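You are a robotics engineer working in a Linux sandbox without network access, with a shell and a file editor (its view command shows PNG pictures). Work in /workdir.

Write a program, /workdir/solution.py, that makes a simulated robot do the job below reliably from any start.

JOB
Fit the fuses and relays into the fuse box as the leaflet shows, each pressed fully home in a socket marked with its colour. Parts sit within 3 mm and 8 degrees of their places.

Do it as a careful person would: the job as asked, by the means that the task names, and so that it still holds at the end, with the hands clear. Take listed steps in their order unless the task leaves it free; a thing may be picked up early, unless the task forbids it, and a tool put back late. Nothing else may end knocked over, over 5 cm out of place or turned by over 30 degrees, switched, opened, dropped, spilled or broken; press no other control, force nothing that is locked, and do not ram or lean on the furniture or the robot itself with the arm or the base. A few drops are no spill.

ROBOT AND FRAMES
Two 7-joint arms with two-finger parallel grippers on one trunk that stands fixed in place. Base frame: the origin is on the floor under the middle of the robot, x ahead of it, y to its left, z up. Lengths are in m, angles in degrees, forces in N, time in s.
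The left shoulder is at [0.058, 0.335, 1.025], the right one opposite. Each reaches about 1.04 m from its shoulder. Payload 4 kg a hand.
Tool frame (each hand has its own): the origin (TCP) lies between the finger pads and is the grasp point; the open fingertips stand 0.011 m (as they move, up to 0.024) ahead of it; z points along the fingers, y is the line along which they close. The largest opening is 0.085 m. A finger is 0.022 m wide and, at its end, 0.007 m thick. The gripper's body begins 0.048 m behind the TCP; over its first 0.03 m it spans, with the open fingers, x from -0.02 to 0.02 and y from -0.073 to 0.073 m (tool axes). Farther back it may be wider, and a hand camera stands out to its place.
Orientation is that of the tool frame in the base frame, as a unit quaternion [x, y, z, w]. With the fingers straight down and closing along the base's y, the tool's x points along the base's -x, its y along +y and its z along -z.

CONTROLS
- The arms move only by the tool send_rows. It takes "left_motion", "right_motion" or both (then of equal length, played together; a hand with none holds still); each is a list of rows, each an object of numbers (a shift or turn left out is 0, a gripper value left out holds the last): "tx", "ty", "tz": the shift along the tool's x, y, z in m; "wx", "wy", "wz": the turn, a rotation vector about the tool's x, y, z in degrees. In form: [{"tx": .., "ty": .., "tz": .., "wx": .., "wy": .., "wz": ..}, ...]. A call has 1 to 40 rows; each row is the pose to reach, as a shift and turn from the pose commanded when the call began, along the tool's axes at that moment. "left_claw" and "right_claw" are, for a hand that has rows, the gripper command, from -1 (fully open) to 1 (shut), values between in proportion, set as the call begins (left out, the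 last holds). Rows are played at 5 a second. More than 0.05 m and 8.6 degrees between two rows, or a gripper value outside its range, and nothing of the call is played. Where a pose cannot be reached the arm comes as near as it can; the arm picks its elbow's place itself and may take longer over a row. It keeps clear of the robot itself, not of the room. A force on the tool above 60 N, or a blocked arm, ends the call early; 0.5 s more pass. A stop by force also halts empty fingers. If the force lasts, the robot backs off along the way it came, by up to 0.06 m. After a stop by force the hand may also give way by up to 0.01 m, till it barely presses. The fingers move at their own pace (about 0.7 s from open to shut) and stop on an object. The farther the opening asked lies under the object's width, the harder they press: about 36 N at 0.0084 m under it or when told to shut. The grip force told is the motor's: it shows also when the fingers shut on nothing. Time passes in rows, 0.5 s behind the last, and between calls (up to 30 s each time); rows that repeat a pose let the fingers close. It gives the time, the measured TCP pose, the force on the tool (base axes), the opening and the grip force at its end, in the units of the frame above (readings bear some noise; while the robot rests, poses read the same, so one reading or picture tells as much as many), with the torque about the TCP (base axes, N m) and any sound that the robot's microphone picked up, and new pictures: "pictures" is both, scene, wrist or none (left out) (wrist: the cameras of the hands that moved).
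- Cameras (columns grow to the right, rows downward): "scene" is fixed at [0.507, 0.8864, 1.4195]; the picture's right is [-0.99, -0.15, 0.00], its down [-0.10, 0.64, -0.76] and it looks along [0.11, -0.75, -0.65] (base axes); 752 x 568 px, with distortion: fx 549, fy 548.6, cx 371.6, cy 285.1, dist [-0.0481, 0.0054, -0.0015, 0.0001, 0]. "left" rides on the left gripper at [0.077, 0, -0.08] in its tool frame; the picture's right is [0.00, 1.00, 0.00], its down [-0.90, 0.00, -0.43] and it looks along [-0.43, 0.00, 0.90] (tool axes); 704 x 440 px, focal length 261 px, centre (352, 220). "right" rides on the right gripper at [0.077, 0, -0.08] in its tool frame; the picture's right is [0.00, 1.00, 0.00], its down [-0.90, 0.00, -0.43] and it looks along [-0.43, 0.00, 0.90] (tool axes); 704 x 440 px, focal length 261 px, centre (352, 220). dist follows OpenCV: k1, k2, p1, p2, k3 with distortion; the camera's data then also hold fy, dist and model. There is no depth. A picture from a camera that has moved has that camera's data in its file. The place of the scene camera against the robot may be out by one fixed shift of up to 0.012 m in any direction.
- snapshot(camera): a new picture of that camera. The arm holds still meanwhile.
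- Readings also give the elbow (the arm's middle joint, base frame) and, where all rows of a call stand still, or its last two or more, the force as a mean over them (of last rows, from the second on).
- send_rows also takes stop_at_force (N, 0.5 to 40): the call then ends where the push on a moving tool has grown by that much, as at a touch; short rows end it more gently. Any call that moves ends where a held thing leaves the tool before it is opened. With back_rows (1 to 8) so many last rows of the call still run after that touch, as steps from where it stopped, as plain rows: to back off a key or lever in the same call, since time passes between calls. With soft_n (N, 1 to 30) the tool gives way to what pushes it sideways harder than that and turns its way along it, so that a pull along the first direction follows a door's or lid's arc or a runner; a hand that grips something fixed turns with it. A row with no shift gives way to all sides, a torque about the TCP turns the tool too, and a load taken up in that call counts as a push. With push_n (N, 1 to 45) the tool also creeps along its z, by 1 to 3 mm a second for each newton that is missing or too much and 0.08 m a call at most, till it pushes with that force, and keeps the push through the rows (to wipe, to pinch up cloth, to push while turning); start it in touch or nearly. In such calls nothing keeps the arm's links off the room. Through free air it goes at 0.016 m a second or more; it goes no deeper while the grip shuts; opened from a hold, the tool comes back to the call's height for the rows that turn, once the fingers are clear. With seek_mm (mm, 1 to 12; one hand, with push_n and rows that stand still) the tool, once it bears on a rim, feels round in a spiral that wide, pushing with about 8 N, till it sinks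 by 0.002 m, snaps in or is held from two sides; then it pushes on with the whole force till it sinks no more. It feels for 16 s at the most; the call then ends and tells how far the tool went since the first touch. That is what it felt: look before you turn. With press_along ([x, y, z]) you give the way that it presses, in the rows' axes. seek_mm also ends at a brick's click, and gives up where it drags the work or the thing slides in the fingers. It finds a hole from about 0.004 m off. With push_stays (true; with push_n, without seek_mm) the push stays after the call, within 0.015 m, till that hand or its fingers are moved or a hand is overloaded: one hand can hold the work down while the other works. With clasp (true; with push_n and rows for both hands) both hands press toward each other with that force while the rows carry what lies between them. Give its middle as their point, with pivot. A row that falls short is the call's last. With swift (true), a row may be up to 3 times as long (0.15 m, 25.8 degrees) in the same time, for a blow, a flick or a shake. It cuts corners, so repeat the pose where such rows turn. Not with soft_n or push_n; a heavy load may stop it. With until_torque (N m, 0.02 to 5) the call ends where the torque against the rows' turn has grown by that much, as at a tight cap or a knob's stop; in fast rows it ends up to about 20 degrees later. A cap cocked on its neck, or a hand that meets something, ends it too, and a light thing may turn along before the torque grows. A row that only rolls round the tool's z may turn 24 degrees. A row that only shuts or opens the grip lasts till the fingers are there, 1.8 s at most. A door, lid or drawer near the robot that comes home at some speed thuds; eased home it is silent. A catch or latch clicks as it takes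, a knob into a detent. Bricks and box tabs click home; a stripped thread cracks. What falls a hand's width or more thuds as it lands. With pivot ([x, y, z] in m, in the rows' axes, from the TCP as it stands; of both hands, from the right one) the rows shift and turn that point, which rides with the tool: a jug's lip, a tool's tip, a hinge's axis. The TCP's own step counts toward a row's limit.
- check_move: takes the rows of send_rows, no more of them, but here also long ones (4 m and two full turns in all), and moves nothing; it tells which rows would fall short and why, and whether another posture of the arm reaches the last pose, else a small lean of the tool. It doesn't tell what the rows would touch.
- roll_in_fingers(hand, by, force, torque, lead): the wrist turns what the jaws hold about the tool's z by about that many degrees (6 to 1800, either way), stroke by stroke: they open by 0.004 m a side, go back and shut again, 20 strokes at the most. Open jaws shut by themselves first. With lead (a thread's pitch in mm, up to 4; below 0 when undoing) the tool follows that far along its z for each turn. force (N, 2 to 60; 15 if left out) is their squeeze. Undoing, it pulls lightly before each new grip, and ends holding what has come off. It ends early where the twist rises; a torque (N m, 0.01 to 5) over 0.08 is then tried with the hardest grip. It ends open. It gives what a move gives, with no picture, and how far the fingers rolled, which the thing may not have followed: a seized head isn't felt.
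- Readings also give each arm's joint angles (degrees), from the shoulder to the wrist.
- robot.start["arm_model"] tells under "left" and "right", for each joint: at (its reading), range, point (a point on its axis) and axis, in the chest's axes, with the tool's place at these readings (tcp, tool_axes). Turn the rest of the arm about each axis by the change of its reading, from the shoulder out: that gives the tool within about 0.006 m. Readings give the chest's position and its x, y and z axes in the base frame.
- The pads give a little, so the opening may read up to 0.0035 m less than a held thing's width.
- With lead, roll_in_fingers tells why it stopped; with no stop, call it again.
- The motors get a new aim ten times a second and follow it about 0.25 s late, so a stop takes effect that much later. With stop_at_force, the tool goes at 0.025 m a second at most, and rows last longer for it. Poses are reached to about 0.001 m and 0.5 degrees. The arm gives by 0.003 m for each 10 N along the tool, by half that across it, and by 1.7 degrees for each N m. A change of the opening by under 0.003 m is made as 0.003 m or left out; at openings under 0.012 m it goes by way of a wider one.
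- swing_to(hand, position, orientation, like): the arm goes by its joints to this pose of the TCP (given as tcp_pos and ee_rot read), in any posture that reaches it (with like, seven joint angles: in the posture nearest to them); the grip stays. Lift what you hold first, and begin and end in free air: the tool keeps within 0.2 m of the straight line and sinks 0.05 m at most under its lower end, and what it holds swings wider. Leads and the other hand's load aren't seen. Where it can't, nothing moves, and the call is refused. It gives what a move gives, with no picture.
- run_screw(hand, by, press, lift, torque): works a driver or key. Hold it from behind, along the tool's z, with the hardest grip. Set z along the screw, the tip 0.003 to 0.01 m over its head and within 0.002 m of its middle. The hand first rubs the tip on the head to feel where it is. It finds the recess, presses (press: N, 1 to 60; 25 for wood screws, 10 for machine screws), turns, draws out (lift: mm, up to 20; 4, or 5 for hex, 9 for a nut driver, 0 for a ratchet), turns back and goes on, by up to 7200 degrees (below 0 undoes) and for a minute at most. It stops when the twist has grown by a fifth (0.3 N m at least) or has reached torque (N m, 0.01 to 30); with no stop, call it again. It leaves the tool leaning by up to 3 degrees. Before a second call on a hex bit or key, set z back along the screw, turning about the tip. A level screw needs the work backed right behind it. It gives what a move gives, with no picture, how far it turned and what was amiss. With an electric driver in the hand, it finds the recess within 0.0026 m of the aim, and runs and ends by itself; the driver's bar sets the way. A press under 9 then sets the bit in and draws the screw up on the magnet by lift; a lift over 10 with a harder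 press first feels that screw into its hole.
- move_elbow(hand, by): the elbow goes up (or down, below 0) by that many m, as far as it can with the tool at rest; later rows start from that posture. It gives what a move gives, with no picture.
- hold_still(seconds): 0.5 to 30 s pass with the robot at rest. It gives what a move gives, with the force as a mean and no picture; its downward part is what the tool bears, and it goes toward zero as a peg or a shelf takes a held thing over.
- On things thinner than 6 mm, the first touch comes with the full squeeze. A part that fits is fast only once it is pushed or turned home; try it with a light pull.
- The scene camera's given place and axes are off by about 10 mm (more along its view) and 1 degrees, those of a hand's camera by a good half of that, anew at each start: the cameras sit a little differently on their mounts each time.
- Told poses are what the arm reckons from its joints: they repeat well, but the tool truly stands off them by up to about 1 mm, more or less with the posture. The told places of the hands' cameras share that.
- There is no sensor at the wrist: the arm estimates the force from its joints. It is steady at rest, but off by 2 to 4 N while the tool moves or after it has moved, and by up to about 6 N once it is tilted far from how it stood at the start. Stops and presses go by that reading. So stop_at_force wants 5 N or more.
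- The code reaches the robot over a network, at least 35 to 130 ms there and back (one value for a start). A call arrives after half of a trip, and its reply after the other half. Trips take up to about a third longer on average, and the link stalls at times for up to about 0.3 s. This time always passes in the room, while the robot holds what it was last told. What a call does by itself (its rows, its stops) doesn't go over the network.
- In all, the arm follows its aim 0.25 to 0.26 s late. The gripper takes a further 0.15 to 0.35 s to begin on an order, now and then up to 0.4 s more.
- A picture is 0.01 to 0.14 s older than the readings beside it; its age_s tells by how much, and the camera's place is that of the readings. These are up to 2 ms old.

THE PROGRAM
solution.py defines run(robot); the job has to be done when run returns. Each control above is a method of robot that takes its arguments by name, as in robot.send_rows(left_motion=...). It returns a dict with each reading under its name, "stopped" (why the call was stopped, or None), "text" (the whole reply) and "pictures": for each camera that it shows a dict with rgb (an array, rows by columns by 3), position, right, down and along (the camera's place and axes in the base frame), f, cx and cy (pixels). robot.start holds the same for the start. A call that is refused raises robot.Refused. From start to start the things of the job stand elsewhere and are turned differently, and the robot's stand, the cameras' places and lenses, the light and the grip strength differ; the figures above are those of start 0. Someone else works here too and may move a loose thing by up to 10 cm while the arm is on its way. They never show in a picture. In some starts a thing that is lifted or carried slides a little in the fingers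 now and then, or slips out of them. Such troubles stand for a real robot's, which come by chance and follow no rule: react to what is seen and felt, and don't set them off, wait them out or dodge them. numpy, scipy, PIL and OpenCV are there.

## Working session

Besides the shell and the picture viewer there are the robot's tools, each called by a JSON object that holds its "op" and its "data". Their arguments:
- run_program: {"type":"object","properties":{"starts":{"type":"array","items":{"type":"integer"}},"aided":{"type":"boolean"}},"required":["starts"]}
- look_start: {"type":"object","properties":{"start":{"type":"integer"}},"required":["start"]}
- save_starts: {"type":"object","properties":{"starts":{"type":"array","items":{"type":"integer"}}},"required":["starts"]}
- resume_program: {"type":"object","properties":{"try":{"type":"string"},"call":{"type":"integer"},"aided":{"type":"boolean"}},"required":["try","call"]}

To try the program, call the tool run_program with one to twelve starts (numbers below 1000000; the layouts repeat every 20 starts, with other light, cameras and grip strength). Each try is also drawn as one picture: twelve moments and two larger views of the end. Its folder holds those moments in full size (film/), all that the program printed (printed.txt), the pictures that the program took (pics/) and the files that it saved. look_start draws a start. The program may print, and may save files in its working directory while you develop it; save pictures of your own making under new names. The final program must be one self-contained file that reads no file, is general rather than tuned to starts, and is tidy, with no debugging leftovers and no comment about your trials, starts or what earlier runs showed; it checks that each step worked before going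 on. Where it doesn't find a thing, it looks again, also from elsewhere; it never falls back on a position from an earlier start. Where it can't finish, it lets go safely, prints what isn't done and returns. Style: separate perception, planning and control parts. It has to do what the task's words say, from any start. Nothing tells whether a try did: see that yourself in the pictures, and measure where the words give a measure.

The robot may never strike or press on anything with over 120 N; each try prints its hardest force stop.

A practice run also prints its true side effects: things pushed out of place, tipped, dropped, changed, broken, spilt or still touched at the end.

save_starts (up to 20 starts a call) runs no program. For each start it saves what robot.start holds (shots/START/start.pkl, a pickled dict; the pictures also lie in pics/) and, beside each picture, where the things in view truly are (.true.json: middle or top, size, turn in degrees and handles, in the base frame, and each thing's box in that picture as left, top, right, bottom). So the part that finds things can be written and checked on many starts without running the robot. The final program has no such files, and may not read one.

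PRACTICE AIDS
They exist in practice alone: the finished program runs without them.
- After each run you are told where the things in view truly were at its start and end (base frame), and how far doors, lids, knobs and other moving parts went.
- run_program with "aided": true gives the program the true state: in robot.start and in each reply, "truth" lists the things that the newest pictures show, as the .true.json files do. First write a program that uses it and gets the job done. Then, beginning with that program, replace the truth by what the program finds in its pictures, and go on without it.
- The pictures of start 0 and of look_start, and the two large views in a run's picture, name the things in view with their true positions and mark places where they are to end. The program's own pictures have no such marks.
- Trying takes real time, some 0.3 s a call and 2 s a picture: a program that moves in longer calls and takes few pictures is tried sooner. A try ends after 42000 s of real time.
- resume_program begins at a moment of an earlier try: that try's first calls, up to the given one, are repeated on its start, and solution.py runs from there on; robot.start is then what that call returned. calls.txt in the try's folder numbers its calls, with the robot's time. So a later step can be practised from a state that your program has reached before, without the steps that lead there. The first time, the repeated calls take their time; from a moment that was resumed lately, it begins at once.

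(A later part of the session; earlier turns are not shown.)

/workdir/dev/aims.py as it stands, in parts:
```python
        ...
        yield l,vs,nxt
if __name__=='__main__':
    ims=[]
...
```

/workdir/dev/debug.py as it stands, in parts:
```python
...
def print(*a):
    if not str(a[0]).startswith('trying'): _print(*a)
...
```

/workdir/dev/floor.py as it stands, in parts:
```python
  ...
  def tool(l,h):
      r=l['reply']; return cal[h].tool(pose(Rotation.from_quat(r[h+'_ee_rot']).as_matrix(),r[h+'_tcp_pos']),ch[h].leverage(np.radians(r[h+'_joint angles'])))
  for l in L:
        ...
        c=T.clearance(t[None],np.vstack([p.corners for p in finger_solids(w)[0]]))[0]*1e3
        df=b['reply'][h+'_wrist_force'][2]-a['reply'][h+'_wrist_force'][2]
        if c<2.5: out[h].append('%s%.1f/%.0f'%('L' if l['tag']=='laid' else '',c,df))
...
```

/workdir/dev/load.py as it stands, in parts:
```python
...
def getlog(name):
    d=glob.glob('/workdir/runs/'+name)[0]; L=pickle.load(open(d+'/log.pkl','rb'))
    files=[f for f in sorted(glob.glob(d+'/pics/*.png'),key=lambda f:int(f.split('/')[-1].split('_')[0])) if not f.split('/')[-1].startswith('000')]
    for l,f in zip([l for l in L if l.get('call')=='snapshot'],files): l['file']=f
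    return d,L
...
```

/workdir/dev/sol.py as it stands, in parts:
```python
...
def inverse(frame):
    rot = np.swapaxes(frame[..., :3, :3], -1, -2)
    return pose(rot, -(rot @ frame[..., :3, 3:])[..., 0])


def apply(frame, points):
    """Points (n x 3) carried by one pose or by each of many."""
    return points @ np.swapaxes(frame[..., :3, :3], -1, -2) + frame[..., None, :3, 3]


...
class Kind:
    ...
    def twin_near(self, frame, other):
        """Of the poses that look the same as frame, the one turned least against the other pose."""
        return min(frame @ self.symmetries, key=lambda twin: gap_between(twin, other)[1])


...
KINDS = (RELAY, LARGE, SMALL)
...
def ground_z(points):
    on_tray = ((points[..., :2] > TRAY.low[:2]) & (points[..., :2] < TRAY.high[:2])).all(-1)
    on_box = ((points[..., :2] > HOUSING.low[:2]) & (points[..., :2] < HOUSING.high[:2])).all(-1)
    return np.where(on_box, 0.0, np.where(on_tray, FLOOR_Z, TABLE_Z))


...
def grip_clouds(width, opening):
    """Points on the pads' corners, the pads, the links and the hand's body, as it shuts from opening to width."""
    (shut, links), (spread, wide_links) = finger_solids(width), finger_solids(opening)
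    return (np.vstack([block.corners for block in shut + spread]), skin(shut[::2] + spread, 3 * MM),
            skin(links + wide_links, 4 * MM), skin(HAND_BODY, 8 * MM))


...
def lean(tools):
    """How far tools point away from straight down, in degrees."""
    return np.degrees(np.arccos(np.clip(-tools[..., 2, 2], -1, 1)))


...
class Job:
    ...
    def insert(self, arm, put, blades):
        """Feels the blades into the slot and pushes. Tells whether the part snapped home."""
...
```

```bash
cd /workdir && python3 dev/evs.py 020_start203 | cut -c1-700 | tail -8; python3 dev/evs.py 020_start206 | cut -c1-700 | tail -4; cat dev/load.py; ls dev
```

```text
 ELBOWl56 ELBOWr51 ELBOWr53 SURVEY@95:18 
95 MOVE tan fuse l (135 12 -13)[h-21 t30 up>h-120 t30 up] hov0.78 0.7mm 0d low z0.8 w19.1/19.0 tug5.6 lai z0.3 
112 MOVE purple relay r (-114 -116 -13)[h-9 t0 up>h-89 t0 dn] hov0.72 0.4mm 0d low z0.0 w28.1/27.8 tug5.1 lai z0.2 
129 FIT purple relay r (77 -327 -16)[h-60 t54 up>h0 t36 dn] hov0.74 0.1mm 1d low z-0.5 w28.1/27.8 tug5.1 ELBOWl58 r44 l64 aim@150 0.71 (-0.5 -0.0 -1.0)(-0.0 -0.3 0.0) 3.6:6 ~4.1:4 5.2:8 5.9:12 6.4:15 6.9:18 7.5:23 9.0:25 11.5:27* IN miss(-0.1 -0.4 2.0) r52 l79 seat 0.6 0.66 
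166 FIT yellow relay r (58 -209 -16)[h28 t54 up>h0 t36 dn] hov0.82 0.5mm 0d low z0.1 w28.1/27.8 tug5.9 r68 l136 aim@186 0.73 (-0.6 0.1 -0.4)(0.0 0.1 -0.0) 3.3:6 ~4.4:5 4.7:9 6.5:11 6.7:15 7.2:19 7.7:22 8.1:25 8.5:29 12.5:29* IN miss(0.3 -0.4 1.1) r78 l77 seat 0.6 0.77 
203 FIT green relay r (-56 -344 -16)[h7 t54 up>h0 t36 dn] hov0.77 0.8mm 0d low z0.4 w28.1/27.8 tug5.5 r107 l122 aim@225 0.69 (-0.2 -0.0 -1.3)(-0.0 -0.1 0.0) 3.7:6 ~4.6:7 5.0:9 6.4:13 6.9:15 7.3:20 7.8:21 8.1:25 8.4:28 12.5:27* IN miss(0.3 -0.3 1.1) r82 l147 seat 0.3 0.66 HITCH@242 there is no way to take the grey relay SURVEY@258:15 HITCH@258 there is no way to take the grey relay SURVEY@273:15 HITCH@273 there is no way to take the grey relay SURVEY@289:15 HITCH@289 there is no way to take the grey relay SURVEY@304:15 HITCH@304 there is no way to take the grey relay SURVEY@319:15 HITCH@319 there is no way to take the grey relay SURVEY@335:15 HITCH@335 there is no way to take the grey relay S
108 FIT purple relay r (-28 -473 -21)[h60 t54 up>h0 t36 dn] hov0.72 0.2mm 0d low z0.4 w28.1/27.8 tug5.8 r52 l83 aim@127 0.73 (-0.4 -0.2 -0.2)(-0.0 -0.2 0.0) 2.8:6 ~3.4:7 3.9:10 4.7:14 6.2:16 6.5:19 7.0:24 7.5:26 7.8:31 8.1:34 12.3:32* IN miss(1.3 -0.0 0.4) r41 l81 seat 0.5 0.72 
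145 FIT yellow relay l (-143 -188 -16)[h31 t54 up>h0 t36 dn] ELBOWl93 ELBOWl75 hov0.77 0.7mm 1d low z0.2 w28.1/27.8 tug4.5 l74 r95 aim@168 0.78 (-0.5 -0.3 0.6)(-0.0 0.0 0.0) 3.1:5 ~4.3:6 4.7:9 6.3:12 6.6:14 7.0:18 7.5:20 7.7:24 8.2:30 11.5:28* IN miss(0.5 0.2 1.9) l110 r28 seat 1.7 0.73 
185 FIT green relay l (-131 -40 -6)[h-91 t42 up>h-90 t48 dn] hov0.81 0.2mm 0d low z0.6 w28.1/27.8 tug5.2 l124 r159 aim@204 0.66 (0.0 -0.1 -0.5)(-0.0 -0.0 0.0) 2.4:5 ~3.3:5 5.1:8 5.2:12 6.1:18 6.5:21 7.0:23 7.5:28 11.1:27* IN miss(0.2 0.2 1.6) l147 r61 seat 1.2 0.68 
220 MOVE green fuse l (82 160 -13)[h52 t18 up>h-0 t18 up] hov0.82 0.6mm 0d low z-0.1 w19.2/19.0 tug5.2 lai z-0.7 HITCH@237 there is no way to take the grey relay SURVEY@256:15 HITCH@256 there is no way to take the grey relay SURVEY@272:15 HITCH@272 there is no way to take the grey relay SURVEY@288:15 HITCH@288 there is no way to take the grey relay SURVEY@303:15 HITCH@303 there is no way to take the grey relay SURVEY@319:15 HITCH@319 there is no way to take the grey relay SURVEY@334:15 HITCH@334 there is no way to take the grey relay SURVEY@350:15 HITCH@350 there is no way to take the grey relay SURVEY@366:15 HITCH@366 there is no way to take the grey relay SURVEY@381:15 HITCH@381 there is n
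import sys,pickle,glob,json,time; sys.path.insert(0,'/workdir/dev')
from sol import *
import sol
sol.dbg=lambda *a,**k:None
np.set_printoptions(suppress=True,linewidth=180,precision=1)
def getlog(name):
    d=glob.glob('/workdir/runs/'+name)[0]; L=pickle.load(open(d+'/log.pkl','rb'))
    files=[f for f in sorted(glob.glob(d+'/pics/*.png'),key=lambda f:int(f.split('/')[-1].split('_')[0])) if not f.split('/')[-1].startswith('000')]
    for l,f in zip([l for l in L if l.get('call')=='snapshot'],files): l['file']=f
    return d,L
class Fake:
    def __init__(s,start): s.start=start
    def snapshot(s,camera):
        p=dict(s.l['reply']['pictures'][camera]); p['rgb']=cv2.imread(s.l['file'])[...,::-1].copy(); return {'pictures':{camera:p}}
def load(name,want=None):
    d,L=getlog(name); fake=Fake(L[0]['reply']); job=Job(fake); arms={a.hand:a for a in job.arms}
    def old(a,mount,base):
        a.calibration=Calibration(base); d=inverse(CAMERA_IN_TOOL)@mount; a.calibration.state[:6]=np.r_[d[:3,3],turn_of(d[:3,:3])]; a.chain.base=base; a.mask_margin=3
    def new(l):
        a=arms[l['hand']]; a.calibration.state=l['state']; a.calibration.guessed_base=l['guessed']; a.chain.base=a.calibration.frames()[1]; a.mask_margin=3
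    for l in L:
        if l.get('tag')=='calibrated': old(arms[l['hand']],l['mount'],l['base'])
    seen=set()
    for l in L:
        if l.get('tag')=='learn' and l['state'].any() and l['hand'] not in seen: new(l); seen.add(l['hand'])
    V=[]
    for i,l in enumerate(L):
        if l.get('tag')=='learn' and l['state'].any(): new(l)
        if l.get('call') in('send_rows','swing_to','hold_still'):
            for a in arms.values():
                if a.hand+'_motion' in l['args'] or l['args'].get('hand')==a.hand: a.reading=l['reply']
        if l.get('call')=='snapshot' and 'file' in l and (want is None or l['n'] in want):
            fake.l=l; a=arms[l['args']['camera']]; v=a.look(); v.tag=L[i+1].get('tag') if i+1<len(L) else None; v.hand=a.hand; v.n=l['n']; v.tool=a.pose; v.opening=a.opening; V.append(v)
    return job,V
NAMES={'ten amp fuse':(SMALL,'red'),'fifteen amp fuse':(SMALL,'blue'),'five amp fuse':(SMALL,'tan'),'twenty amp fuse':(SMALL,'yellow'),'thirty amp fuse':(SMALL,'green'),'large forty amp fuse':(LARGE,'orange'),'large sixty amp fuse':(LARGE,'blue'),'large fifty amp fuse':(LARGE,'red'),'horn relay':(RELAY,'grey'),'fan relay':(RELAY,'green'),'fog relay':(RELAY,'yellow'),'pump relay':(RELAY,'purple')}
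def truth(start,base):
    T={}
    for cam in('scene','left','right'):
        for t in json.load(open(f'/workdir/shots/{start%20}/pics/000_{cam}.true.json'))['things']:
            if t['name'] in NAMES: T[(t['name'],tuple(np.round(t['centre'],2)))]=t
    return [dict(kind=NAMES[t['name']][0],colour=NAMES[t['name']][1],c=apply(base,np.array([t['centre']]))[0],yaw=t['yaw'],tilt=t.get('tilt',0)) for t in T.values()]
def crop(v,p,r=0.03,size=200):
    u=v.project(p); d=(p-v.camera[:3,3])@v.camera[:3,2]; k=size/(2*r/d*v.focal)
    M=np.array([[k,0,size/2-k*u[0]],[0,k,size/2-k*u[1]]])
    return cv2.warpAffine(v.rgb,M,(size,size),flags=cv2.INTER_CUBIC),M
def draw(im,M,v,kind,frame,col=(255,0,255)):
    for b in (kind.body,)+kind.blades:
        u=v.project(apply(frame,b.corners))@M[:,:2].T+M[:,2]
        if b is kind.body:
            for i in range(8):
                for k in(1,2,4):
                    if i&k==0: cv2.line(im,tuple(np.int32(u[i]*16)),tuple(np.int32(u[i|k]*16)),col,1,cv2.LINE_AA,4)
        else: cv2.polylines(im,[cv2.convexHull(np.int32(u*16))],True,(0,255,255),1,cv2.LINE_AA,4)
def sheet(ims,cols,out='/tmp/m.png'):
    ims=list(ims)
    while len(ims)%cols: ims.append(np.zeros_like(ims[0]))
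    cv2.imwrite(out,np.vstack([np.hstack(ims[i:i+cols]) for i in range(0,len(ims),cols)])[...,::-1])
def label(im,t): cv2.putText(im,t,(2,12),0,0.42,(0,0,0),3); cv2.putText(im,t,(2,12),0,0.42,(255,255,0),1); return im
aims.py
ba.py
ba0.pkl
bad.sh
base.py
build.py
cache
cache.py
cam.py
creep.py
debug.py
dump.py
ed.py
ev.py
evs.py
exp1.py
floor.py
g0.py
heldev.py
heldset.py
hov.py
hov2.py
kin.py
kinsim.py
load.py
mont.py
onbox.py
pl.py
plall.sh
show.py
snaps.py
sol.py
src
src_014
stats.py
stress.py
```

View /workdir/runs/020_start203/film.png

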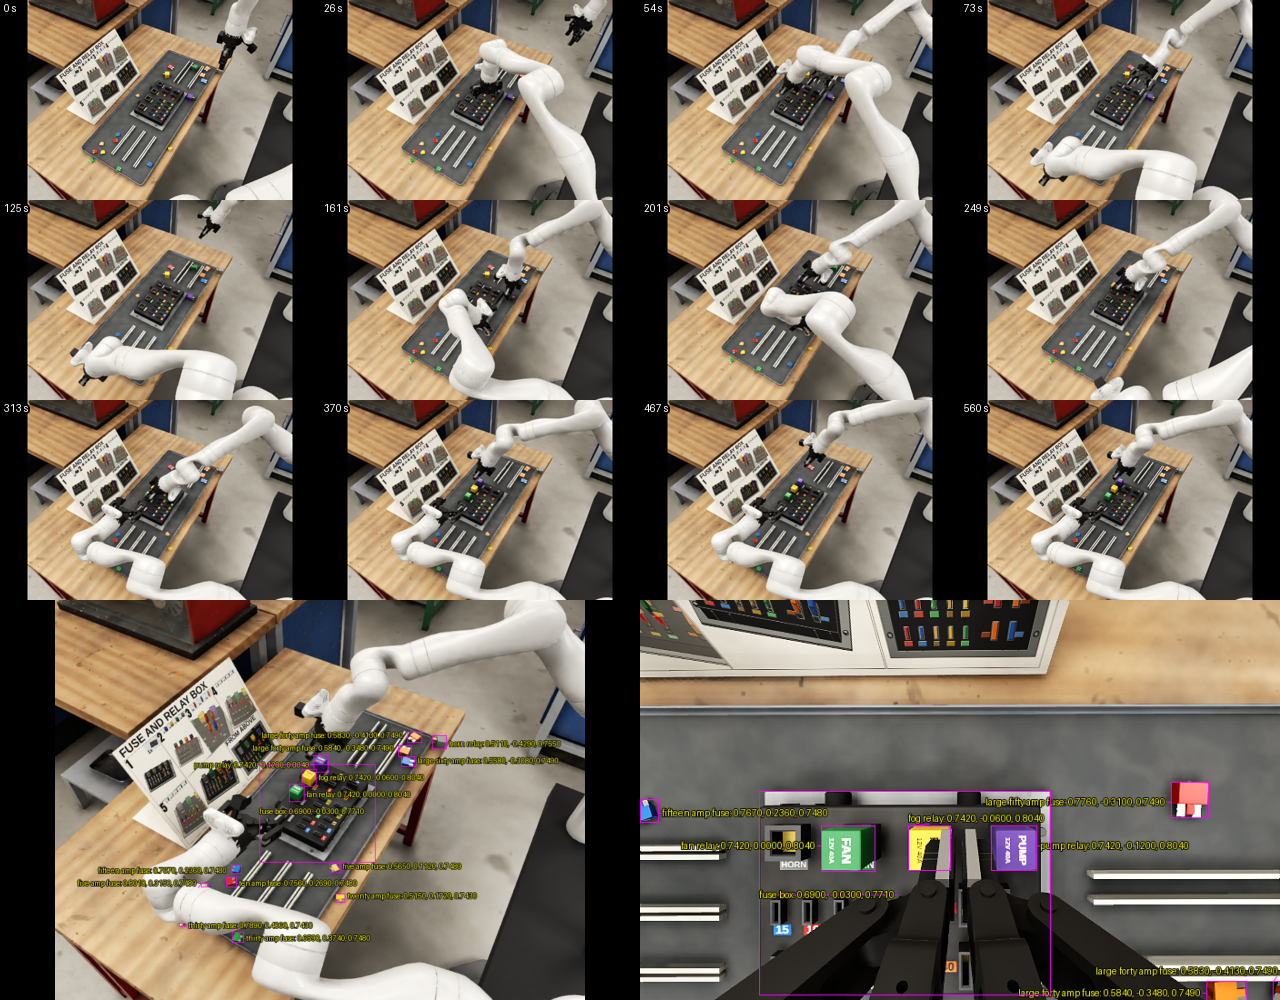

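```bash
cd /workdir && export OMP_NUM_THREADS=1 OPENBLAS_NUM_THREADS=1; cat > dev/pp.py <<'E'
"""print the parts lists of a run: dev/pp.py RUN [filter] [max]"""
import sys; sys.path.insert(0,'/workdir/dev')
from load import *
d,L=getlog(sys.argv[1]); f=sys.argv[2] if len(sys.argv)>2 else ''; k=0
for l in L:
    if l.get('tag')=='parts':
        k+=1
        if k>int(sys.argv[3] if len(sys.argv)>3 else 3): break
        print('parts@',l['n'],len(l['parts']))
        for kind,fr,q,p,c in l['parts']:
            if f in c+' '+kind: print('  ',c,kind,fr[:3,3]*1e3,'xaxis',fr[:3,0].round(1),'q%.2f hue %.0f sat %.2f'%(q,np.degrees(np.angle(p)),abs(p)))
E
python3 dev/pp.py 020_start203 relay; python3 dev/pp.py 020_start206 relay
python3 - <<'E'
import sys; sys.path.insert(0,'/workdir/dev')
from load import *
for r,c in(('020_start203',(-179,-399)),('020_start206',(-2,-403))):
    d,L=getlog(r)
    for l in L:
        if l.get('tag')=='seed' and l['n']<100 and np.hypot(*(l['spot'][:2]*1e3-c))<40: print(r,l['spot']*1e3,'%.2f'%l['strength'],l['views'],np.round(l['fits'],2).tolist())
E
```

```text
parts@ 95 18
   purple relay [-117.7 -116.   -25.1] xaxis [-1.  -0.1 -0. ] q0.63 hue -102 sat 0.56
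   yellow relay [  71.7 -202.3  -25.1] xaxis [ 0.9  0.5 -0. ] q0.67 hue 43 sat 0.75
   green relay [ -41.5 -342.1  -25.1] xaxis [1.  0.1 0. ] q0.62 hue 132 sat 0.58
   grey relay [  69.7 -107.   -15.3] xaxis [-0.   1.  -0.1] q0.69 hue 180 sat 0.02
parts@ 258 15
   grey relay [  69.7 -107.   -15.3] xaxis [-0.   1.  -0.1] q0.69 hue 180 sat 0.02
parts@ 273 15
   grey relay [  69.7 -107.   -15.3] xaxis [-0.   1.  -0.1] q0.69 hue 180 sat 0.02
parts@ 91 18
   purple relay [ 126.8 -249.   -25.1] xaxis [-1.   0.1  0. ] q0.61 hue -102 sat 0.56
   yellow relay [-129.9 -180.2  -25.1] xaxis [ 0.9  0.5 -0. ] q0.68 hue 44 sat 0.74
   green relay [-131.1  -52.3  -25.1] xaxis [-0. -1.  0.] q0.69 hue 132 sat 0.52
   grey relay [ 68.4 106.7 -15.9] xaxis [-0.  0. -1.] q0.69 hue 0 sat 0.00
parts@ 256 15
   grey relay [ 68.4 106.7 -15.9] xaxis [-0.  0. -1.] q0.69 hue 0 sat 0.00
parts@ 272 15
   grey relay [ 68.4 106.7 -15.9] xaxis [-0.  0. -1.] q0.69 hue 0 sat 0.00
020_start203 [-167. -396.  -39.] 0.85 3 [[65.12, 0.67], [28.91, 0.59], [29.45, 0.73]]
020_start203 [-153. -418.  -34.] 0.51 3 [[-11.77, 0.34], [29.0, 0.59], [18.33, 0.59]]
020_start206 [  -7. -400.  -21.] 0.71 4 [[56.9, 0.66], [-6.36, 0.4], [-2.49, 0.37]]
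020_start206 [ -29. -412.  -34.] 0.54 4 [[-21.35, 0.32], [-14.3, 0.33], [-4.29, 0.33]]
```

```bash
cd /workdir && export OMP_NUM_THREADS=1 OPENBLAS_NUM_THREADS=1; python3 dev/evs.py 020_start200 920 1040 | cut -c1-420; python3 dev/show.py 020_start200 944 990 | cut -c1-230; python3 dev/pp.py 020_start200 'red fuse' 9; cat dev/hov.py | head -20
```

```text
 hov0.84 0.5mm 0d low z-0.6 w19.2/19.0 tug4.8 l110 r163 aim@933 0.69 (-0.0 0.2 0.2)(0.0 -0.1 0.0) 3.4:7 ~4.2:8 5.2:13 8.5:14* IN miss(0.5 0.0 0.5) l190 r191 seat 0.2 0.77 
944 MOVE red fuse l (-129 48 -12)[h84 t0 dn>h31 t0 up] hov0.73 1.6mm 0d low z0.2 w0.0/19.0 HITCH@957 the red fuse could not be taken as planned SURVEY@973:1 
973 MOVE red fuse l (-135 42 -15)[h-110 t0 up>h-20 t0 up] ELBOWl50 hov0.77 0.8mm 0d low z0.4 STOP@984 w5.1/22.7 HITCH@985 the red fuse could not be taken as planned SURVEY@1002:1 
1002 FIT red fuse l (-131 46 -5)[h-85 t30 dn>h-90 t30 dn] hov0.72 0.9mm 0d low z1.0 w19.2/19.0 tug5.0 l118 r157 aim@1020 0.55 (-0.9 -0.1 -0.1)(-0.0 -0.1 0.0) 2.4:7 ~3.1:9 3.3:13 3.4:20 7.9:20* IN miss(1.0 -0.3 -0.2) l194 r172 seat 0.3 0.77
944 snap right
   # box_view {'hand': 'left', 'guess': 'T[-45.3 210.  106.7]', 'camera': 'T[-45.2 210.2 106.2]', 'edges': '190', 'back': '1'}
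   # learn {'hand': 'left', 'state': '[ 0. -0. -0.  0. -0.  0. -0.  0. -0. -0.  0.  0. -0. -0.  0.  0.  0. -0.  0.]', 'guessed': 'T[-686.8  -75.7 -767.5]'}
   # box_view {'hand': 'right', 'guess': 'T[-47.  -25.2 175.1]', 'camera': 'T[-46.4 -25.1 175.3]', 'edges': '191', 'back': '0'}
   # learn {'hand': 'right', 'state': '[ 0. -0. -0.  0.  0. -0. -0.  0. -0.  0.  0.  0.  0. -0.  0. -0. -0. -0. -0.]', 'guessed': 'T[-686.8  -75.7 -767.5]'}
   # seated {'result': '(np.float64(0.00017973865009093468), np.float64(0.766529006307958))'}
   # plan {'what': 'move', 'part': 'red fuse', 'hand': 'left', 'pick': 'T[-129.5   47.8  -12.4]', 'put': 'T[-126.6   77.1  -12. ]', 'merit': np.float64(0.258)}
945 check right 17 every row is in reach
946 send_ r 17 t 1237.2 [ 418.2 -499.2  980.5] F [ 0.6 -0.8  0.6] w 85.1 q [-19  10  23 113 -28  53  83] {}  
947 check left 29 every row is in reach
948 send_ l 21 t 1242.0 [527.4 133.6 817.8] F [-1.9  0.6  0.2] w 26.9 q [-12  55 -56  93  48  57  11] {'left_claw': 0.37}  
949 send_ l 6 t 1243.8 [505.3 127.9 811.2] F [-1.5 -0.1 -0.3] w 26.9 q [ -8  57 -60  95  55  63  33] {'left_claw': 0.37}  
950 snap left
951 check left 6 every row is in reach
952 send_ l 5 t 1245.6 [558.7 117.4 810.6] F [-1.1 -0.4  0.7] w 26.9 q [ -6  61 -60  82  54  68  40] {'left_claw': 0.37}  
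953 snap left
   # hover {'kind': 'fuse', 'colour': 'red', 'old': 'T[-130.1   44.6  -36.5]', 'frame': 'T[-130.1   46.2  -36.5]', 'share': np.float64(0.7341), 'moved': '[1.6 0.1]', 'paint': '(0.39157233+0.019528572j)'}
954 send_ l 3 t 1247.1 [560.3 118.4 795. ] F [-2.2  1.1  0.8] w 26.9 q [ -6  62 -59  83  56  66  39] {'left_claw': 0.37}  
955 send_ l 6 t 1248.9 [558.9 118.9 772.9] F [-0.4 -0.9  0.4] w 26.9 q [ -5  64 -57  84  57  64  38] {'stop_at_force': 10}  
   # lowered {'off': '[-0.4  0.   0.2]', 'force': '[-0.4 -0.9  0.4]'}
956 send_ l 3 t 1250.6 [559.6 118.8 774. ] F [ 1.4 -1.4  3.4] w 0.0 q [ -6  64 -57  84  57  64  38] {'left_claw': 1.0}  
   # shut {'opening': 0.0, 'width': np.float64(0.019)}
957 send_ l 3 t 1252.3 [559.4 118.9 773.3] F [-0.4  0.3  0.7] w 26.9 q [ -6  64 -57  84  57  64  38] {'left_claw': 0.37}  
   # hitch {'why': 'the red fuse could not be taken as planned'}
958 send_ l 4 t 1253.7 [558.9 118.8 813.2] F [-2.2  1.  -0.9] w 26.9 q [ -6  60 -59  83  54  68  40] {}  
959 check left 16 every row is in reach
960 send_ l 16 t 1257.6 [530.4  46.  818.7] F [-1.6  0.7 -0.7] w 4.0 q [ 29  40 -16 106  61  29 -92] {'left_claw': 0.91}  
961 snap left
   # survey {'hand': 'left', 'camera': 'T[-121.8  -29.9  151.5]'}
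962 check left 5 every row is in reach
963 send_ l 5 t 1259.5 [592.2 100.6 861.5] F [-2.3 -1.1 -0.7] w 4.0 q [ 15  38 -22 100  53  33 -73] {'left_claw': 0.91}  
964 snap left
   # survey {'hand': 'left', 'camera': 'T[-60.6  24.6 194.5]'}
965 check left 4 every row is in reach
966 send_ l 4 t 1261.1 [560.1 175.3 835.6] F [-2.9  0.1  0. ] w 4.0 q [ 11  34 -16 114  64  20 -81] {'left_claw': 0.91}  
967 snap left
   # survey {'hand': 'left', 'camera': 'T[-92.8  99.9 168.6]'}
968 check left 4 every row is in reach
969 send_ l 4 t 1262.8 [478.7 168.3 819.1] F [-0.9  0.2 -0.2] w 4.0 q [  34   30    6  128   83    9 -110] {'left_claw': 0.91}  
970 snap left
   # survey {'hand': 'left', 'camera': 'T[-173.7   92.   151.8]'}
971 check left 4 every row is in reach
972 send_ l 4 t 1264.4 [459.2  88.3 819.2] F [-0.6 -0.5  1. ] w 4.0 q [  40   32   -2  122   69   19 -106] {'left_claw': 0.91}  
973 snap left
   # survey {'hand': 'left', 'camera': 'T[-193.3   12.7  152.1]'}
   # seed {'spot': '[-0.1  0.  -0. ]', 'strength': '0.9764039', 'fits': '[(np.float64(-16.32534384818996), np.float64(0.3264086948825935)), (np.float64(5.655203081493452), np.float64(0.4802794413901848)), (np.float64(47.5594683894
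   # seed {'spot': '[-0.1  0.1 -0. ]', 'strength': '0.62312585', 'fits': '[(np.float64(-4.9886889400587755), np.float64(0.35161604169057586)), (np.float64(11.997982942262114), np.float64(0.48638763529691775)), (np.float64(2.395619
   # seed {'spot': '[-0.1  0.1 -0. ]', 'strength': '0.4745393', 'fits': '[(np.float64(-2.78180323502078), np.float64(0.38704133271550173)), (np.float64(12.118538855054116), np.float64(0.48735295185553)), (np.float64(-4.04432983714
   # seed {'spot': '[-0.1  0.1 -0. ]', 'strength': '0.41991082', 'fits': '[(np.float64(15.429941792808739), np.float64(0.5587549361927605)), (np.float64(11.97155143611554), np.float64(0.48617745345803487)), (np.float64(5.315802942
   # seed {'spot': '[-0.1  0.1 -0. ]', 'strength': '0.3760375', 'fits': '[(np.float64(-1.8037211901611325), np.float64(0.39164007394382355)), (np.float64(12.677075933611597), np.float64(0.4918198771511171)), (np.float64(3.45400056
   # seed {'spot': '[-0.1  0.1 -0. ]', 'strength': '0.32966045', 'fits': '[(np.float64(0.9063235811046937), np.float64(0.4266660656124777)), (np.float64(8.876163198783969), np.float64(0.48815773749652347)), (np.float64(1.570254679
   # seed {'spot': '[-0.1  0.1 -0. ]', 'strength': '0.32174638', 'fits': '[(np.float64(-15.337711279568376), np.float64(0.2590305323110954)), (np.float64(12.551564906924677), np.float64(0.49081904310236796)), (np.float64(1.7863972
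   # parts {'parts': "[('fuse', array([[-0.2,  1. ,  0. , -0.1],\n       [-1. , -0.2,  0. ,  0. ],\n       [ 0. , -0. ,  1. , -0. ],\n       [ 0. ,  0. ,  0. ,  1. ]]), np.float64(0.819", 'area': '((np.float64(-0.215), np.float64(
   # plan {'what': 'move', 'part': 'red fuse', 'hand': 'left', 'pick': 'T[-135.4   42.4  -15.3]', 'put': 'T[-122.2   82.3  -14.4]', 'merit': np.float64(0.2857)}
974 check left 29 every row is in reach
975 send_ l 23 t 1275.7 [558.   63.  805.2] F [-1.9 -1.1 -1.2] w 30.7 q [  4  60 -54  80  54  66  95] {'left_claw': 0.28}  
976 send_ l 4 t 1277.0 [556.8  57.  808.1] F [-3.8  0.4 -1.9] w 30.7 q [  2  63 -58  76  53  70 112] {'left_claw': 0.28}  
977 snap left
   # note {'text': 'ELBOWl50'}
978 move_ l 0 t 1279.4 [556.9  57.  808.6] F [-1.8  0.  -0.1] w 30.7 q [ 19  50 -18  77  17  55 135] {'hand': 'left', 'by': 0.3}  
979 check left 5 every row is in reach
980 send_ l 4 t 1280.9 [553.7 111.9 808.2] F [-2.3 -0.3 -0.3] w 30.7 q [ 14  47 -18  84  17  52 139] {'left_claw': 0.28}  
981 snap left
   # hover {'kind': 'fuse', 'colour': 'red', 'old': 'T[-133.5   45.6  -36.5]', 'frame': 'T[-132.8   45.8  -36.5]', 'share': np.float64(0.7663), 'moved': '[0.8 0.3]', 'paint': '(0.6007184+0.0100786695j)'}
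982 send_ l 3 t 1282.3 [554.1 111.7 791.7] F [-1.6 -0.4 -0.1] w 30.7 q [ 14  48 -18  85  17  49 138] {'left_claw': 0.28}  
983 send_ l 6 t 1284.1 [554.  112.2 770.4] F [-1.6  0.6 -0.6] w 30.7 q [ 14  50 -17  85  18  47 138] {'stop_at_force': 10}  
   # lowered {'off': '[-0.2  0.2  0.4]', 'force': '[-1.6  0.6 -0.6]'}
984 send_ l 3 t 1286.0 [556.5 110.4 778.8] F [ 0.4 -2.   5.4] w 5.1 q [ 14  50 -17  85  18  48 138] {'left_claw': 1.0} stopped in row 1 (left hand): the force on the tool passed its limit at 90 N (the readings are from after the s
   # shut {'opening': 0.0051, 'width': np.float64(0.0227)}
985 send_ l 3 t 1287.9 [556.2 110.7 778.8] F [-1.2 -0.9 -1. ] w 30.7 q [ 14  50 -17  85  18  48 138] {'left_claw': 0.28}  
   # hitch {'why': 'the red fuse could not be taken as planned'}
986 send_ l 4 t 1289.3 [554.9 111.5 816.6] F [-1.5  0.   1.1] w 30.7 q [ 13  47 -18  84  17  53 138] {}  
987 check left 24 every row is in reach
988 send_ l 20 t 1294.0 [563.6 166.4 833.4] F [-1.8  0.3  1.5] w 4.0 q [ 41  35  26 111 -25  16  17] {'left_claw': 0.91}  
989 send_ l 4 t 1295.4 [564.2 169.8 836.4] F [-1.  -0.1 -0.9] w 4.0 q [ 43  35  28 114 -31  13   7] {'left_claw': 0.91}  
990 snap left
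   # survey {'hand': 'left', 'camera': 'T[-88.5  94.  169.2]'}
parts@ 92 18
   red fuse [-130.1   44.6  -36.5] xaxis [-0.2 -1.  -0. ] q0.74 hue 2 sat 0.71
   red fuse [113.5 288.7 -36.5] xaxis [0.9 0.4 0. ] q0.82 hue 1 sat 0.71
parts@ 517 10
   red fuse [113.1 289.7 -36.5] xaxis [0.9 0.5 0. ] q0.81 hue 1 sat 0.72
   red fuse [-130.1   44.6  -36.5] xaxis [-0.2 -1.  -0. ] q0.74 hue 2 sat 0.71
parts@ 973 1
   red fuse [-133.5   45.6  -36.5] xaxis [-0.2 -1.   0. ] q0.82 hue 2 sat 0.75
parts@ 1002 1
   red fuse [-130.8   41.4  -26.1] xaxis [-0. -0. -1.] q0.67 hue 1 sat 0.79
"""hover views with the fitted part: hov.py RUN n [n..] (n = call number at/after which the hover event is)"""
import sys; sys.path.insert(0,'/workdir/dev')
from load import *
KN={k.name:k for k in KINDS}
name=sys.argv[1]; d,L=getlog(name); ims=[]
for n in map(int,sys.argv[2:]):
    h=[l for l in L if l.get('tag')=='hover' and l['n']>=n][0]
    ns=[l['n'] for l in L if l.get('call')=='snapshot' and l['n']<=h['n']][-2:]
    job,V=load(name,want=set(ns)); print(n,h['kind'],h['colour'],h['frame'][:3,3]*1e3,h['frame'][:3,:3].T.round(2).tolist(),'%.2f'%h['share'])
    for v in V:
        im,M=crop(v,h['frame'][:3,3],0.05,300); ims.append(im.copy()); draw(im,M,v,KN[h['kind']],h['frame']); ims.append(label(im,str(n)))
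sheet(ims,4)
```

```bash
cd /workdir && export OMP_NUM_THREADS=1 OPENBLAS_NUM_THREADS=1; cat dev/floor.py; cat > dev/shuts.py <<'E'
"""all shut events: geometry and outcome"""
import sys; sys.path.insert(0,'/workdir/dev')
from load import *
KN={k.name:k for k in KINDS}
def events(pat):
  for d in sorted(glob.glob('/workdir/runs/'+pat)):
    name=d.split('/')[-1]
    try: L=getlog(name)[1]
    except Exception: continue
    for i,l in enumerate(L):
        t=l.get('tag')
        if t=='plan': plan=l
        if t=='hover': hov=l
        if t=='lowered': low=l; lowc=[c for c in L[i-2:i] if 'call' in c][-1]
        if t=='shut':
            c=[c for c in L[i-5:i] if 'call' in c and c['n']>lowc['n']]; h=plan['hand']; k=KN[hov['kind']]
            fr=k.twin_near(hov['frame'],hov['old']); pick=fr@inverse(hov['old'])@plan['pick']; grip=inverse(fr)@pick
            rise=(c[-1]['reply'][h+'_tcp_pos'][2]-lowc['reply'][h+'_tcp_pos'][2])*1e3
            F=np.array(c[-1]['reply'][h+'_wrist_force'])-lowc['reply'][h+'_wrist_force']
            w=l['width']; cor=apply(pick,grip_clouds(w,w)[0]); gz=(cor[:,2]-ground_z(cor)).min()
            gap=(max(gz,0.0014) if name[:3]>='020' else gz)*1e3+low['off'][2]
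            yield dict(name=name[1:].replace('_start',':'),n=l['n'],kind=k.name,what=plan['what'],flat=abs(fr[2,2])>0.98,tilt=lean(pick),skew=np.degrees(np.arctan2(abs(grip[0,1]),abs(grip[1,1]))),gap=gap,rise=rise,F=F,w=l['opening']*1e3,width=w*1e3,stop=[x['reply']['stopped'] for x in c if x['reply']['stopped']],grip=grip,ahead=np.degrees(np.arctan2(-abs(grip[2,2]),grip[0,2])))
def line(e): return '%s@%d %s %s flat%d tilt %.0f skew %.0f gap %.1f rise %.1f Fz %.1f w %.1f/%.1f %s'%(e['name'],e['n'],e['kind'][:5],e['what'],e['flat'],e['tilt'],e['skew'],e['gap'],e['rise'],e['F'][2],e['w'],e['width'],e['stop'][0][-75:-48] if e['stop'] else '')
if __name__=='__main__':
    E=[e for p in sys.argv[1:] for e in events(p)]; pickle.dump(E,open('/tmp/shuts.pkl','wb'))
    print(len(E))
    for e in E:
        if abs(e['rise'])>1.0 or e['stop'] or e['skew']>3 or abs(e['w']-e['width'])>1.5: print(line(e))
E
python3 dev/shuts.py '014_*' '018_*' '020_*'
```

```text
import sys; sys.path.insert(0,'/workdir/dev')
from load import *
T=Terrain()
for pat in sys.argv[1:]:
 for d in sorted(glob.glob('/workdir/runs/'+pat)):
  L=pickle.load(open(d+'/log.pkl','rb')); out={'left':[],'right':[]}; lay=[]
  cal={}; ch={h:Chain(L[0]['reply'],h,np.eye(4)) for h in HANDS}; calls=[]
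  def tool(l,h):
      r=l['reply']; return cal[h].tool(pose(Rotation.from_quat(r[h+'_ee_rot']).as_matrix(),r[h+'_tcp_pos']),ch[h].leverage(np.radians(r[h+'_joint angles'])))
  for l in L:
    if l.get('tag')=='learn': c=cal[l['hand']]=Calibration(l['guessed']); c.state=l['state']
    if l.get('tag')=='plan': h=l['hand']; what=l['what']
    if l.get('call')=='send_rows': calls.append(l)
    if l.get('tag') in('lowered','laid') and what!='drag':
        a,b=calls[-2:]; t=tool(b,h); w=b['reply'][h+'_opening']
        c=T.clearance(t[None],np.vstack([p.corners for p in finger_solids(w)[0]]))[0]*1e3
        df=b['reply'][h+'_wrist_force'][2]-a['reply'][h+'_wrist_force'][2]
        if c<2.5: out[h].append('%s%.1f/%.0f'%('L' if l['tag']=='laid' else '',c,df))
  print(d[-8:],'L:',' '.join(out['left'])[:260]); print('         R:',' '.join(out['right'])[:200])
780
14:0@114 relay move flat1 tilt 12 skew 0 gap 0.1 rise 1.0 Fz 1.6 w 27.9/27.8 
14:0@740 large move flat1 tilt 0 skew 60 gap -0.3 rise 1.0 Fz 2.6 w 42.5/42.5 
14:0@817 fuse move flat1 tilt 20 skew 45 gap 0.1 rise 0.8 Fz 2.2 w 24.5/25.4 
14:0@865 fuse move flat1 tilt 0 skew 90 gap 0.6 rise 0.4 Fz 2.3 w 19.0/19.0 
14:0@1080 fuse move flat1 tilt 20 skew 45 gap 0.4 rise 0.7 Fz 0.7 w 24.5/25.4 
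14:0@1221 fuse fit flat1 tilt 60 skew 0 gap 0.6 rise 0.0 Fz 0.8 w 0.0/19.0 
14:13@386 large move flat1 tilt 20 skew 45 gap -0.3 rise 1.3 Fz 2.0 w 42.0/42.4 
14:13@433 large move flat1 tilt 0 skew 75 gap -0.3 rise 1.6 Fz 0.8 w 36.0/39.6 
14:14@285 relay move flat0 tilt 24 skew 26 gap -0.4 rise 0.9 Fz 1.0 w 28.1/27.8 
14:14@1139 large move flat1 tilt 0 skew 75 gap -0.5 rise 1.8 Fz 2.3 w 34.3/39.6 
14:14@1333 large move flat1 tilt 0 skew 90 gap 0.2 rise 0.6 Fz 2.2 w 34.3/34.1 
14:14@1572 fuse move flat1 tilt 0 skew 75 gap 0.2 rise 0.6 Fz 1.0 w 19.1/22.7 
14:14@1645 fuse move flat1 tilt 0 skew 90 gap 0.4 rise 0.4 Fz 2.0 w 18.8/19.0 
14:14@1923 fuse move flat1 tilt 0 skew 75 gap 0.3 rise 0.6 Fz 2.3 w 19.1/22.7 
14:14@2051 fuse move flat1 tilt 10 skew 45 gap -0.1 rise 0.8 Fz 1.8 w 24.4/25.4 
14:14@2101 relay fit flat0 tilt 10 skew 0 gap 19.7 rise 1.4 Fz -0.5 w 28.1/27.8 
14:16@387 large move flat1 tilt 50 skew 45 gap -0.1 rise 1.1 Fz 3.0 w 41.4/42.4 
14:16@1103 large move flat1 tilt 0 skew 90 gap -0.0 rise 1.2 Fz 0.0 w 33.8/34.1 
14:16@1257 fuse move flat1 tilt 0 skew 75 gap 0.1 rise 0.8 Fz 1.4 w 19.4/22.7 
14:16@1389 fuse move flat1 tilt 0 skew 45 gap 0.6 rise 0.0 Fz 0.1 w 24.7/25.4 
14:2@128 fuse move flat1 tilt 20 skew 45 gap -0.1 rise 0.8 Fz 0.6 w 24.8/25.4 
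14:2@593 large move flat1 tilt 10 skew 75 gap 0.2 rise 8.3 Fz 14.4 w 23.7/39.6 
14:6@361 relay fit flat0 tilt 57 skew 43 gap 13.3 rise 0.1 Fz 1.2 w 28.1/27.8 
14:6@639 large move flat1 tilt 0 skew 75 gap -0.4 rise 2.0 Fz 3.0 w 34.3/39.6 
14:6@1061 fuse move flat1 tilt 60 skew 45 gap 0.5 rise 0.3 Fz 0.0 w 24.4/25.4 
14:6@1117 fuse move flat1 tilt 0 skew 75 gap 0.2 rise 0.8 Fz 1.9 w 19.1/22.7 
18:101@743 fuse move flat1 tilt 0 skew 75 gap 0.1 rise 1.0 Fz 1.8 w 19.1/22.7 
18:101@866 fuse fit flat1 tilt 60 skew 0 gap 0.5 rise 147.9 Fz -1.8 w 0.0/19.0 adings are from after the s
18:105@114 relay move flat1 tilt 20 skew 75 gap -0.1 rise 1.3 Fz 2.5 w 42.5/42.2 
18:105@325 large move flat1 tilt 10 skew 75 gap -0.1 rise 9.4 Fz 13.8 w 23.5/39.6 
18:105@353 large move flat1 tilt 0 skew 90 gap 0.2 rise 0.7 Fz 1.5 w 34.3/34.1 
18:105@462 large move flat1 tilt 12 skew 0 gap 0.9 rise 1.1 Fz 1.3 w 27.9/28.2 
18:105@866 fuse move flat1 tilt 0 skew 60 gap 0.3 rise 0.6 Fz -0.9 w 24.4/24.9 
18:107@102 fuse move flat1 tilt 20 skew 45 gap 0.7 rise 0.5 Fz 1.2 w 24.9/25.4 
18:108@1208 fuse move flat1 tilt 40 skew 45 gap 0.4 rise 0.5 Fz 1.5 w 24.4/25.4 
18:108@1303 fuse move flat1 tilt 30 skew 45 gap 0.4 rise 1.4 Fz 0.8 w 23.2/25.4 
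18:108@1350 fuse move flat1 tilt 0 skew 90 gap 0.7 rise 0.3 Fz 0.7 w 18.7/19.0 
18:108@1719 large move flat1 tilt 12 skew 0 gap 0.1 rise 1.0 Fz 1.1 w 28.1/28.2 
18:110@118 relay fit flat1 tilt 60 skew 0 gap 8.4 rise -0.6 Fz 1.4 w 29.7/27.8 
18:110@287 relay fit flat0 tilt 41 skew 0 gap 15.3 rise 1.4 Fz 2.6 w 28.1/27.8 
18:110@337 large move flat1 tilt 30 skew 45 gap -0.1 rise 1.1 Fz 1.6 w 41.6/42.4 
18:110@504 large move flat1 tilt 0 skew 75 gap -0.3 rise 1.9 Fz 2.8 w 34.3/39.6 
18:110@850 fuse move flat1 tilt 40 skew 45 gap 0.6 rise 0.4 Fz 2.3 w 0.0/25.4 
18:111@95 relay move flat1 tilt 40 skew 45 gap 0.4 rise 1.0 Fz 1.6 w 42.9/42.4 
18:111@416 large move flat1 tilt 40 skew 60 gap -0.0 rise 1.1 Fz 3.1 w 42.0/42.5 
18:111@781 fuse move flat1 tilt 0 skew 45 gap 0.4 rise 0.7 Fz 1.2 w 24.9/25.4 
18:111@933 fuse move flat1 tilt 0 skew 60 gap 0.7 rise 0.2 Fz 2.5 w 24.4/24.9 
18:112@856 fuse move flat1 tilt 0 skew 75 gap 0.4 rise 0.6 Fz 0.6 w 18.8/22.7 
18:112@880 fuse move flat1 tilt 0 skew 0 gap 2.5 rise 1.1 Fz 0.5 w 19.3/19.0 
18:115@931 fuse move flat1 tilt 0 skew 90 gap 0.5 rise 0.4 Fz 1.8 w 18.6/19.0 
18:118@191 relay move flat1 tilt 19 skew 0 gap -0.2 rise 1.1 Fz 2.1 w 28.1/27.8 
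18:118@668 fuse move flat1 tilt 10 skew 90 gap 0.7 rise 0.2 Fz 0.0 w 18.9/19.0 
18:118@725 fuse move flat1 tilt 0 skew 60 gap 0.2 rise 0.8 Fz 1.8 w 24.5/24.9 
18:119@203 relay move flat0 tilt 18 skew 48 gap -0.1 rise 1.0 Fz 1.1 w 27.9/27.8 
18:119@329 large move flat1 tilt 0 skew 60 gap -0.3 rise 1.2 Fz 3.0 w 42.0/42.5 
18:119@630 fuse move flat1 tilt 0 skew 90 gap 0.6 rise 0.4 Fz -1.1 w 18.7/19.0 
18:119@927 fuse move flat1 tilt 0 skew 75 gap 0.5 rise 0.6 Fz -0.6 w 19.1/22.7 
20:200@213 relay fit flat1 tilt 54 skew 0 gap 1.2 rise 1.0 Fz 2.5 w 28.0/27.8 
20:200@424 large move flat1 tilt 0 skew 60 gap 2.4 rise 0.1 Fz -0.1 w 42.4/42.5 
20:200@526 fuse move flat1 tilt 0 skew 75 gap 1.5 rise 0.1 Fz 0.4 w 19.2/22.7 
20:200@596 fuse move flat1 tilt 0 skew 90 gap 1.7 rise -0.2 Fz 1.2 w 19.2/19.0 
20:200@802 fuse move flat1 tilt 20 skew 45 gap 1.3 rise 0.4 Fz 0.7 w 23.2/25.4 
20:200@905 fuse move flat1 tilt 0 skew 0 gap 0.7 rise 1.6 Fz -0.2 w 19.2/19.0 
20:200@956 fuse move flat1 tilt 0 skew 0 gap 2.4 rise 1.1 Fz 3.0 w 0.0/19.0 
20:200@984 fuse move flat1 tilt 0 skew 75 gap 1.8 rise 8.4 Fz 6.0 w 5.1/22.7 adings are from after the s
20:202@126 fuse move flat1 tilt 20 skew 45 gap 1.9 rise 3.6 Fz 2.8 w 0.0/25.4 
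20:202@152 fuse move flat1 tilt 20 skew 45 gap 0.8 rise 4.7 Fz 2.7 w 0.0/25.4 
20:202@596 large move flat1 tilt 6 skew 0 gap 1.8 rise 1.0 Fz -0.2 w 28.5/28.2 
20:202@809 fuse move flat1 tilt 0 skew 60 gap 1.5 rise 0.4 Fz 0.6 w 4.7/24.9 
20:202@998 fuse move flat1 tilt 0 skew 30 gap 1.6 rise 0.2 Fz 0.2 w 23.2/24.1 
20:202@1050 fuse move flat1 tilt 0 skew 75 gap 1.8 rise -0.2 Fz 0.6 w 19.2/22.7 
20:204@738 fuse move flat1 tilt 12 skew 0 gap 1.6 rise 1.0 Fz -0.4 w 19.4/19.0 
20:204@789 fuse move flat1 tilt 0 skew 0 gap 0.3 rise 1.4 Fz -1.3 w 19.4/19.0 
20:204@889 fuse move flat1 tilt 0 skew 45 gap 1.8 rise 0.0 Fz 0.1 w 24.7/25.4 
20:206@100 relay move flat1 tilt 18 skew 0 gap 0.7 rise 1.0 Fz 0.1 w 28.1/27.8 
20:207@103 fuse move flat1 tilt 20 skew 45 gap 1.2 rise 4.4 Fz 3.1 w 0.0/25.4 
20:207@129 fuse move flat1 tilt 20 skew 45 gap 1.7 rise 3.0 Fz 3.5 w 0.0/25.4 
20:207@172 relay fit flat0 tilt 22 skew 41 gap 9.7 rise 0.1 Fz -0.9 w 27.9/27.8 
20:207@337 large move flat1 tilt 0 skew 75 gap 1.7 rise 0.1 Fz 0.8 w 34.5/39.6 
20:207@439 large move flat1 tilt 10 skew 75 gap 0.8 rise 6.7 Fz 8.3 w 22.4/39.6 
20:207@606 fuse move flat1 tilt 0 skew 75 gap 1.7 rise 0.2 Fz 0.2 w 18.9/22.7 
20:207@660 fuse move flat1 tilt 0 skew 75 gap 1.5 rise 0.1 Fz 0.7 w 19.2/22.7 
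20:207@751 fuse move flat1 tilt 0 skew 0 gap 3.1 rise 0.2 Fz -0.6 w 0.0/19.0 
20:207@829 fuse move flat1 tilt 0 skew 0 gap 3.0 rise 2.5 Fz 1.7 w 0.0/19.0 
20:207@855 fuse move flat1 tilt 0 skew 0 gap 2.5 rise 1.1 Fz 0.3 w 0.0/19.0 
20:207@881 fuse move flat1 tilt 6 skew 0 gap 2.9 rise 0.5 Fz 0.0 w 0.0/19.0 ): the held thing left the 
20:207@1053 fuse move flat1 tilt 0 skew 60 gap 1.2 rise 0.1 Fz 0.3 w 24.4/24.9 
20:208@137 fuse move flat1 tilt 10 skew 90 gap 0.8 rise 0.4 Fz 0.3 w 18.8/19.0 
20:208@437 large move flat1 tilt 10 skew 45 gap 1.2 rise 0.1 Fz -0.1 w 42.0/42.4 
20:208@732 fuse move flat1 tilt 0 skew 0 gap 1.2 rise 1.1 Fz 0.9 w 19.3/19.0 
20:208@784 fuse move flat1 tilt 0 skew 0 gap 2.5 rise 1.3 Fz 3.6 w 0.0/19.0 
20:208@946 fuse move flat1 tilt 30 skew 45 gap 1.8 rise 0.2 Fz 0.2 w 22.4/25.4 
20:208@992 fuse move flat1 tilt 0 skew 90 gap 1.6 rise 0.0 Fz 0.0 w 18.8/19.0 
20:213@379 large move flat1 tilt 20 skew 45 gap 0.6 rise 0.5 Fz 0.3 w 41.9/42.4 
20:213@477 large move flat1 tilt 0 skew 75 gap 1.2 rise 0.5 Fz -0.5 w 34.7/39.6 
20:214@368 large move flat1 tilt 0 skew 75 gap 1.0 rise 0.8 Fz -1.2 w 34.4/39.6 
20:214@421 large move flat1 tilt 0 skew 90 gap 1.3 rise 0.1 Fz 0.3 w 34.4/34.1 
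20:214@696 fuse move flat1 tilt 0 skew 75 gap 1.1 rise 0.4 Fz 0.4 w 19.3/22.7 
20:214@753 fuse move flat1 tilt 0 skew 75 gap 0.9 rise 0.2 Fz 0.2 w 19.3/22.7 
20:214@777 fuse fit flat1 tilt 54 skew 0 gap 1.0 rise 1.0 Fz 0.0 w 19.3/19.0 
20:214@833 fuse move flat1 tilt 0 skew 75 gap 1.6 rise 0.1 Fz 0.4 w 19.3/22.7 
20:214@936 fuse move flat1 tilt 10 skew 45 gap 1.4 rise 5.4 Fz 6.9 w 0.0/25.4 
20:216@330 large move flat1 tilt 50 skew 45 gap 1.6 rise -0.1 Fz 0.4 w 41.8/42.4 
20:216@480 large move flat1 tilt 0 skew 75 gap 1.4 rise 0.1 Fz -0.2 w 34.4/39.6 
20:216@643 fuse move flat1 tilt 0 skew 75 gap 0.8 rise 4.4 Fz 4.9 w 0.0/22.7 
20:216@669 fuse move flat1 tilt 0 skew 75 gap 1.3 rise 0.1 Fz 0.3 w 19.2/22.7 
20:216@805 fuse move flat1 tilt 0 skew 45 gap 1.9 rise 1.2 Fz 2.3 w 22.9/25.4 
20:216@972 fuse move flat1 tilt 0 skew 0 gap 3.8 rise -0.2 Fz 0.3 w 0.0/19.0 
20:216@999 fuse move flat1 tilt 0 skew 0 gap 2.9 rise 0.5 Fz 1.6 w 0.0/19.0 
20:216@1025 fuse move flat1 tilt 0 skew 0 gap 0.6 rise 1.0 Fz -0.9 w 19.2/19.0 
```

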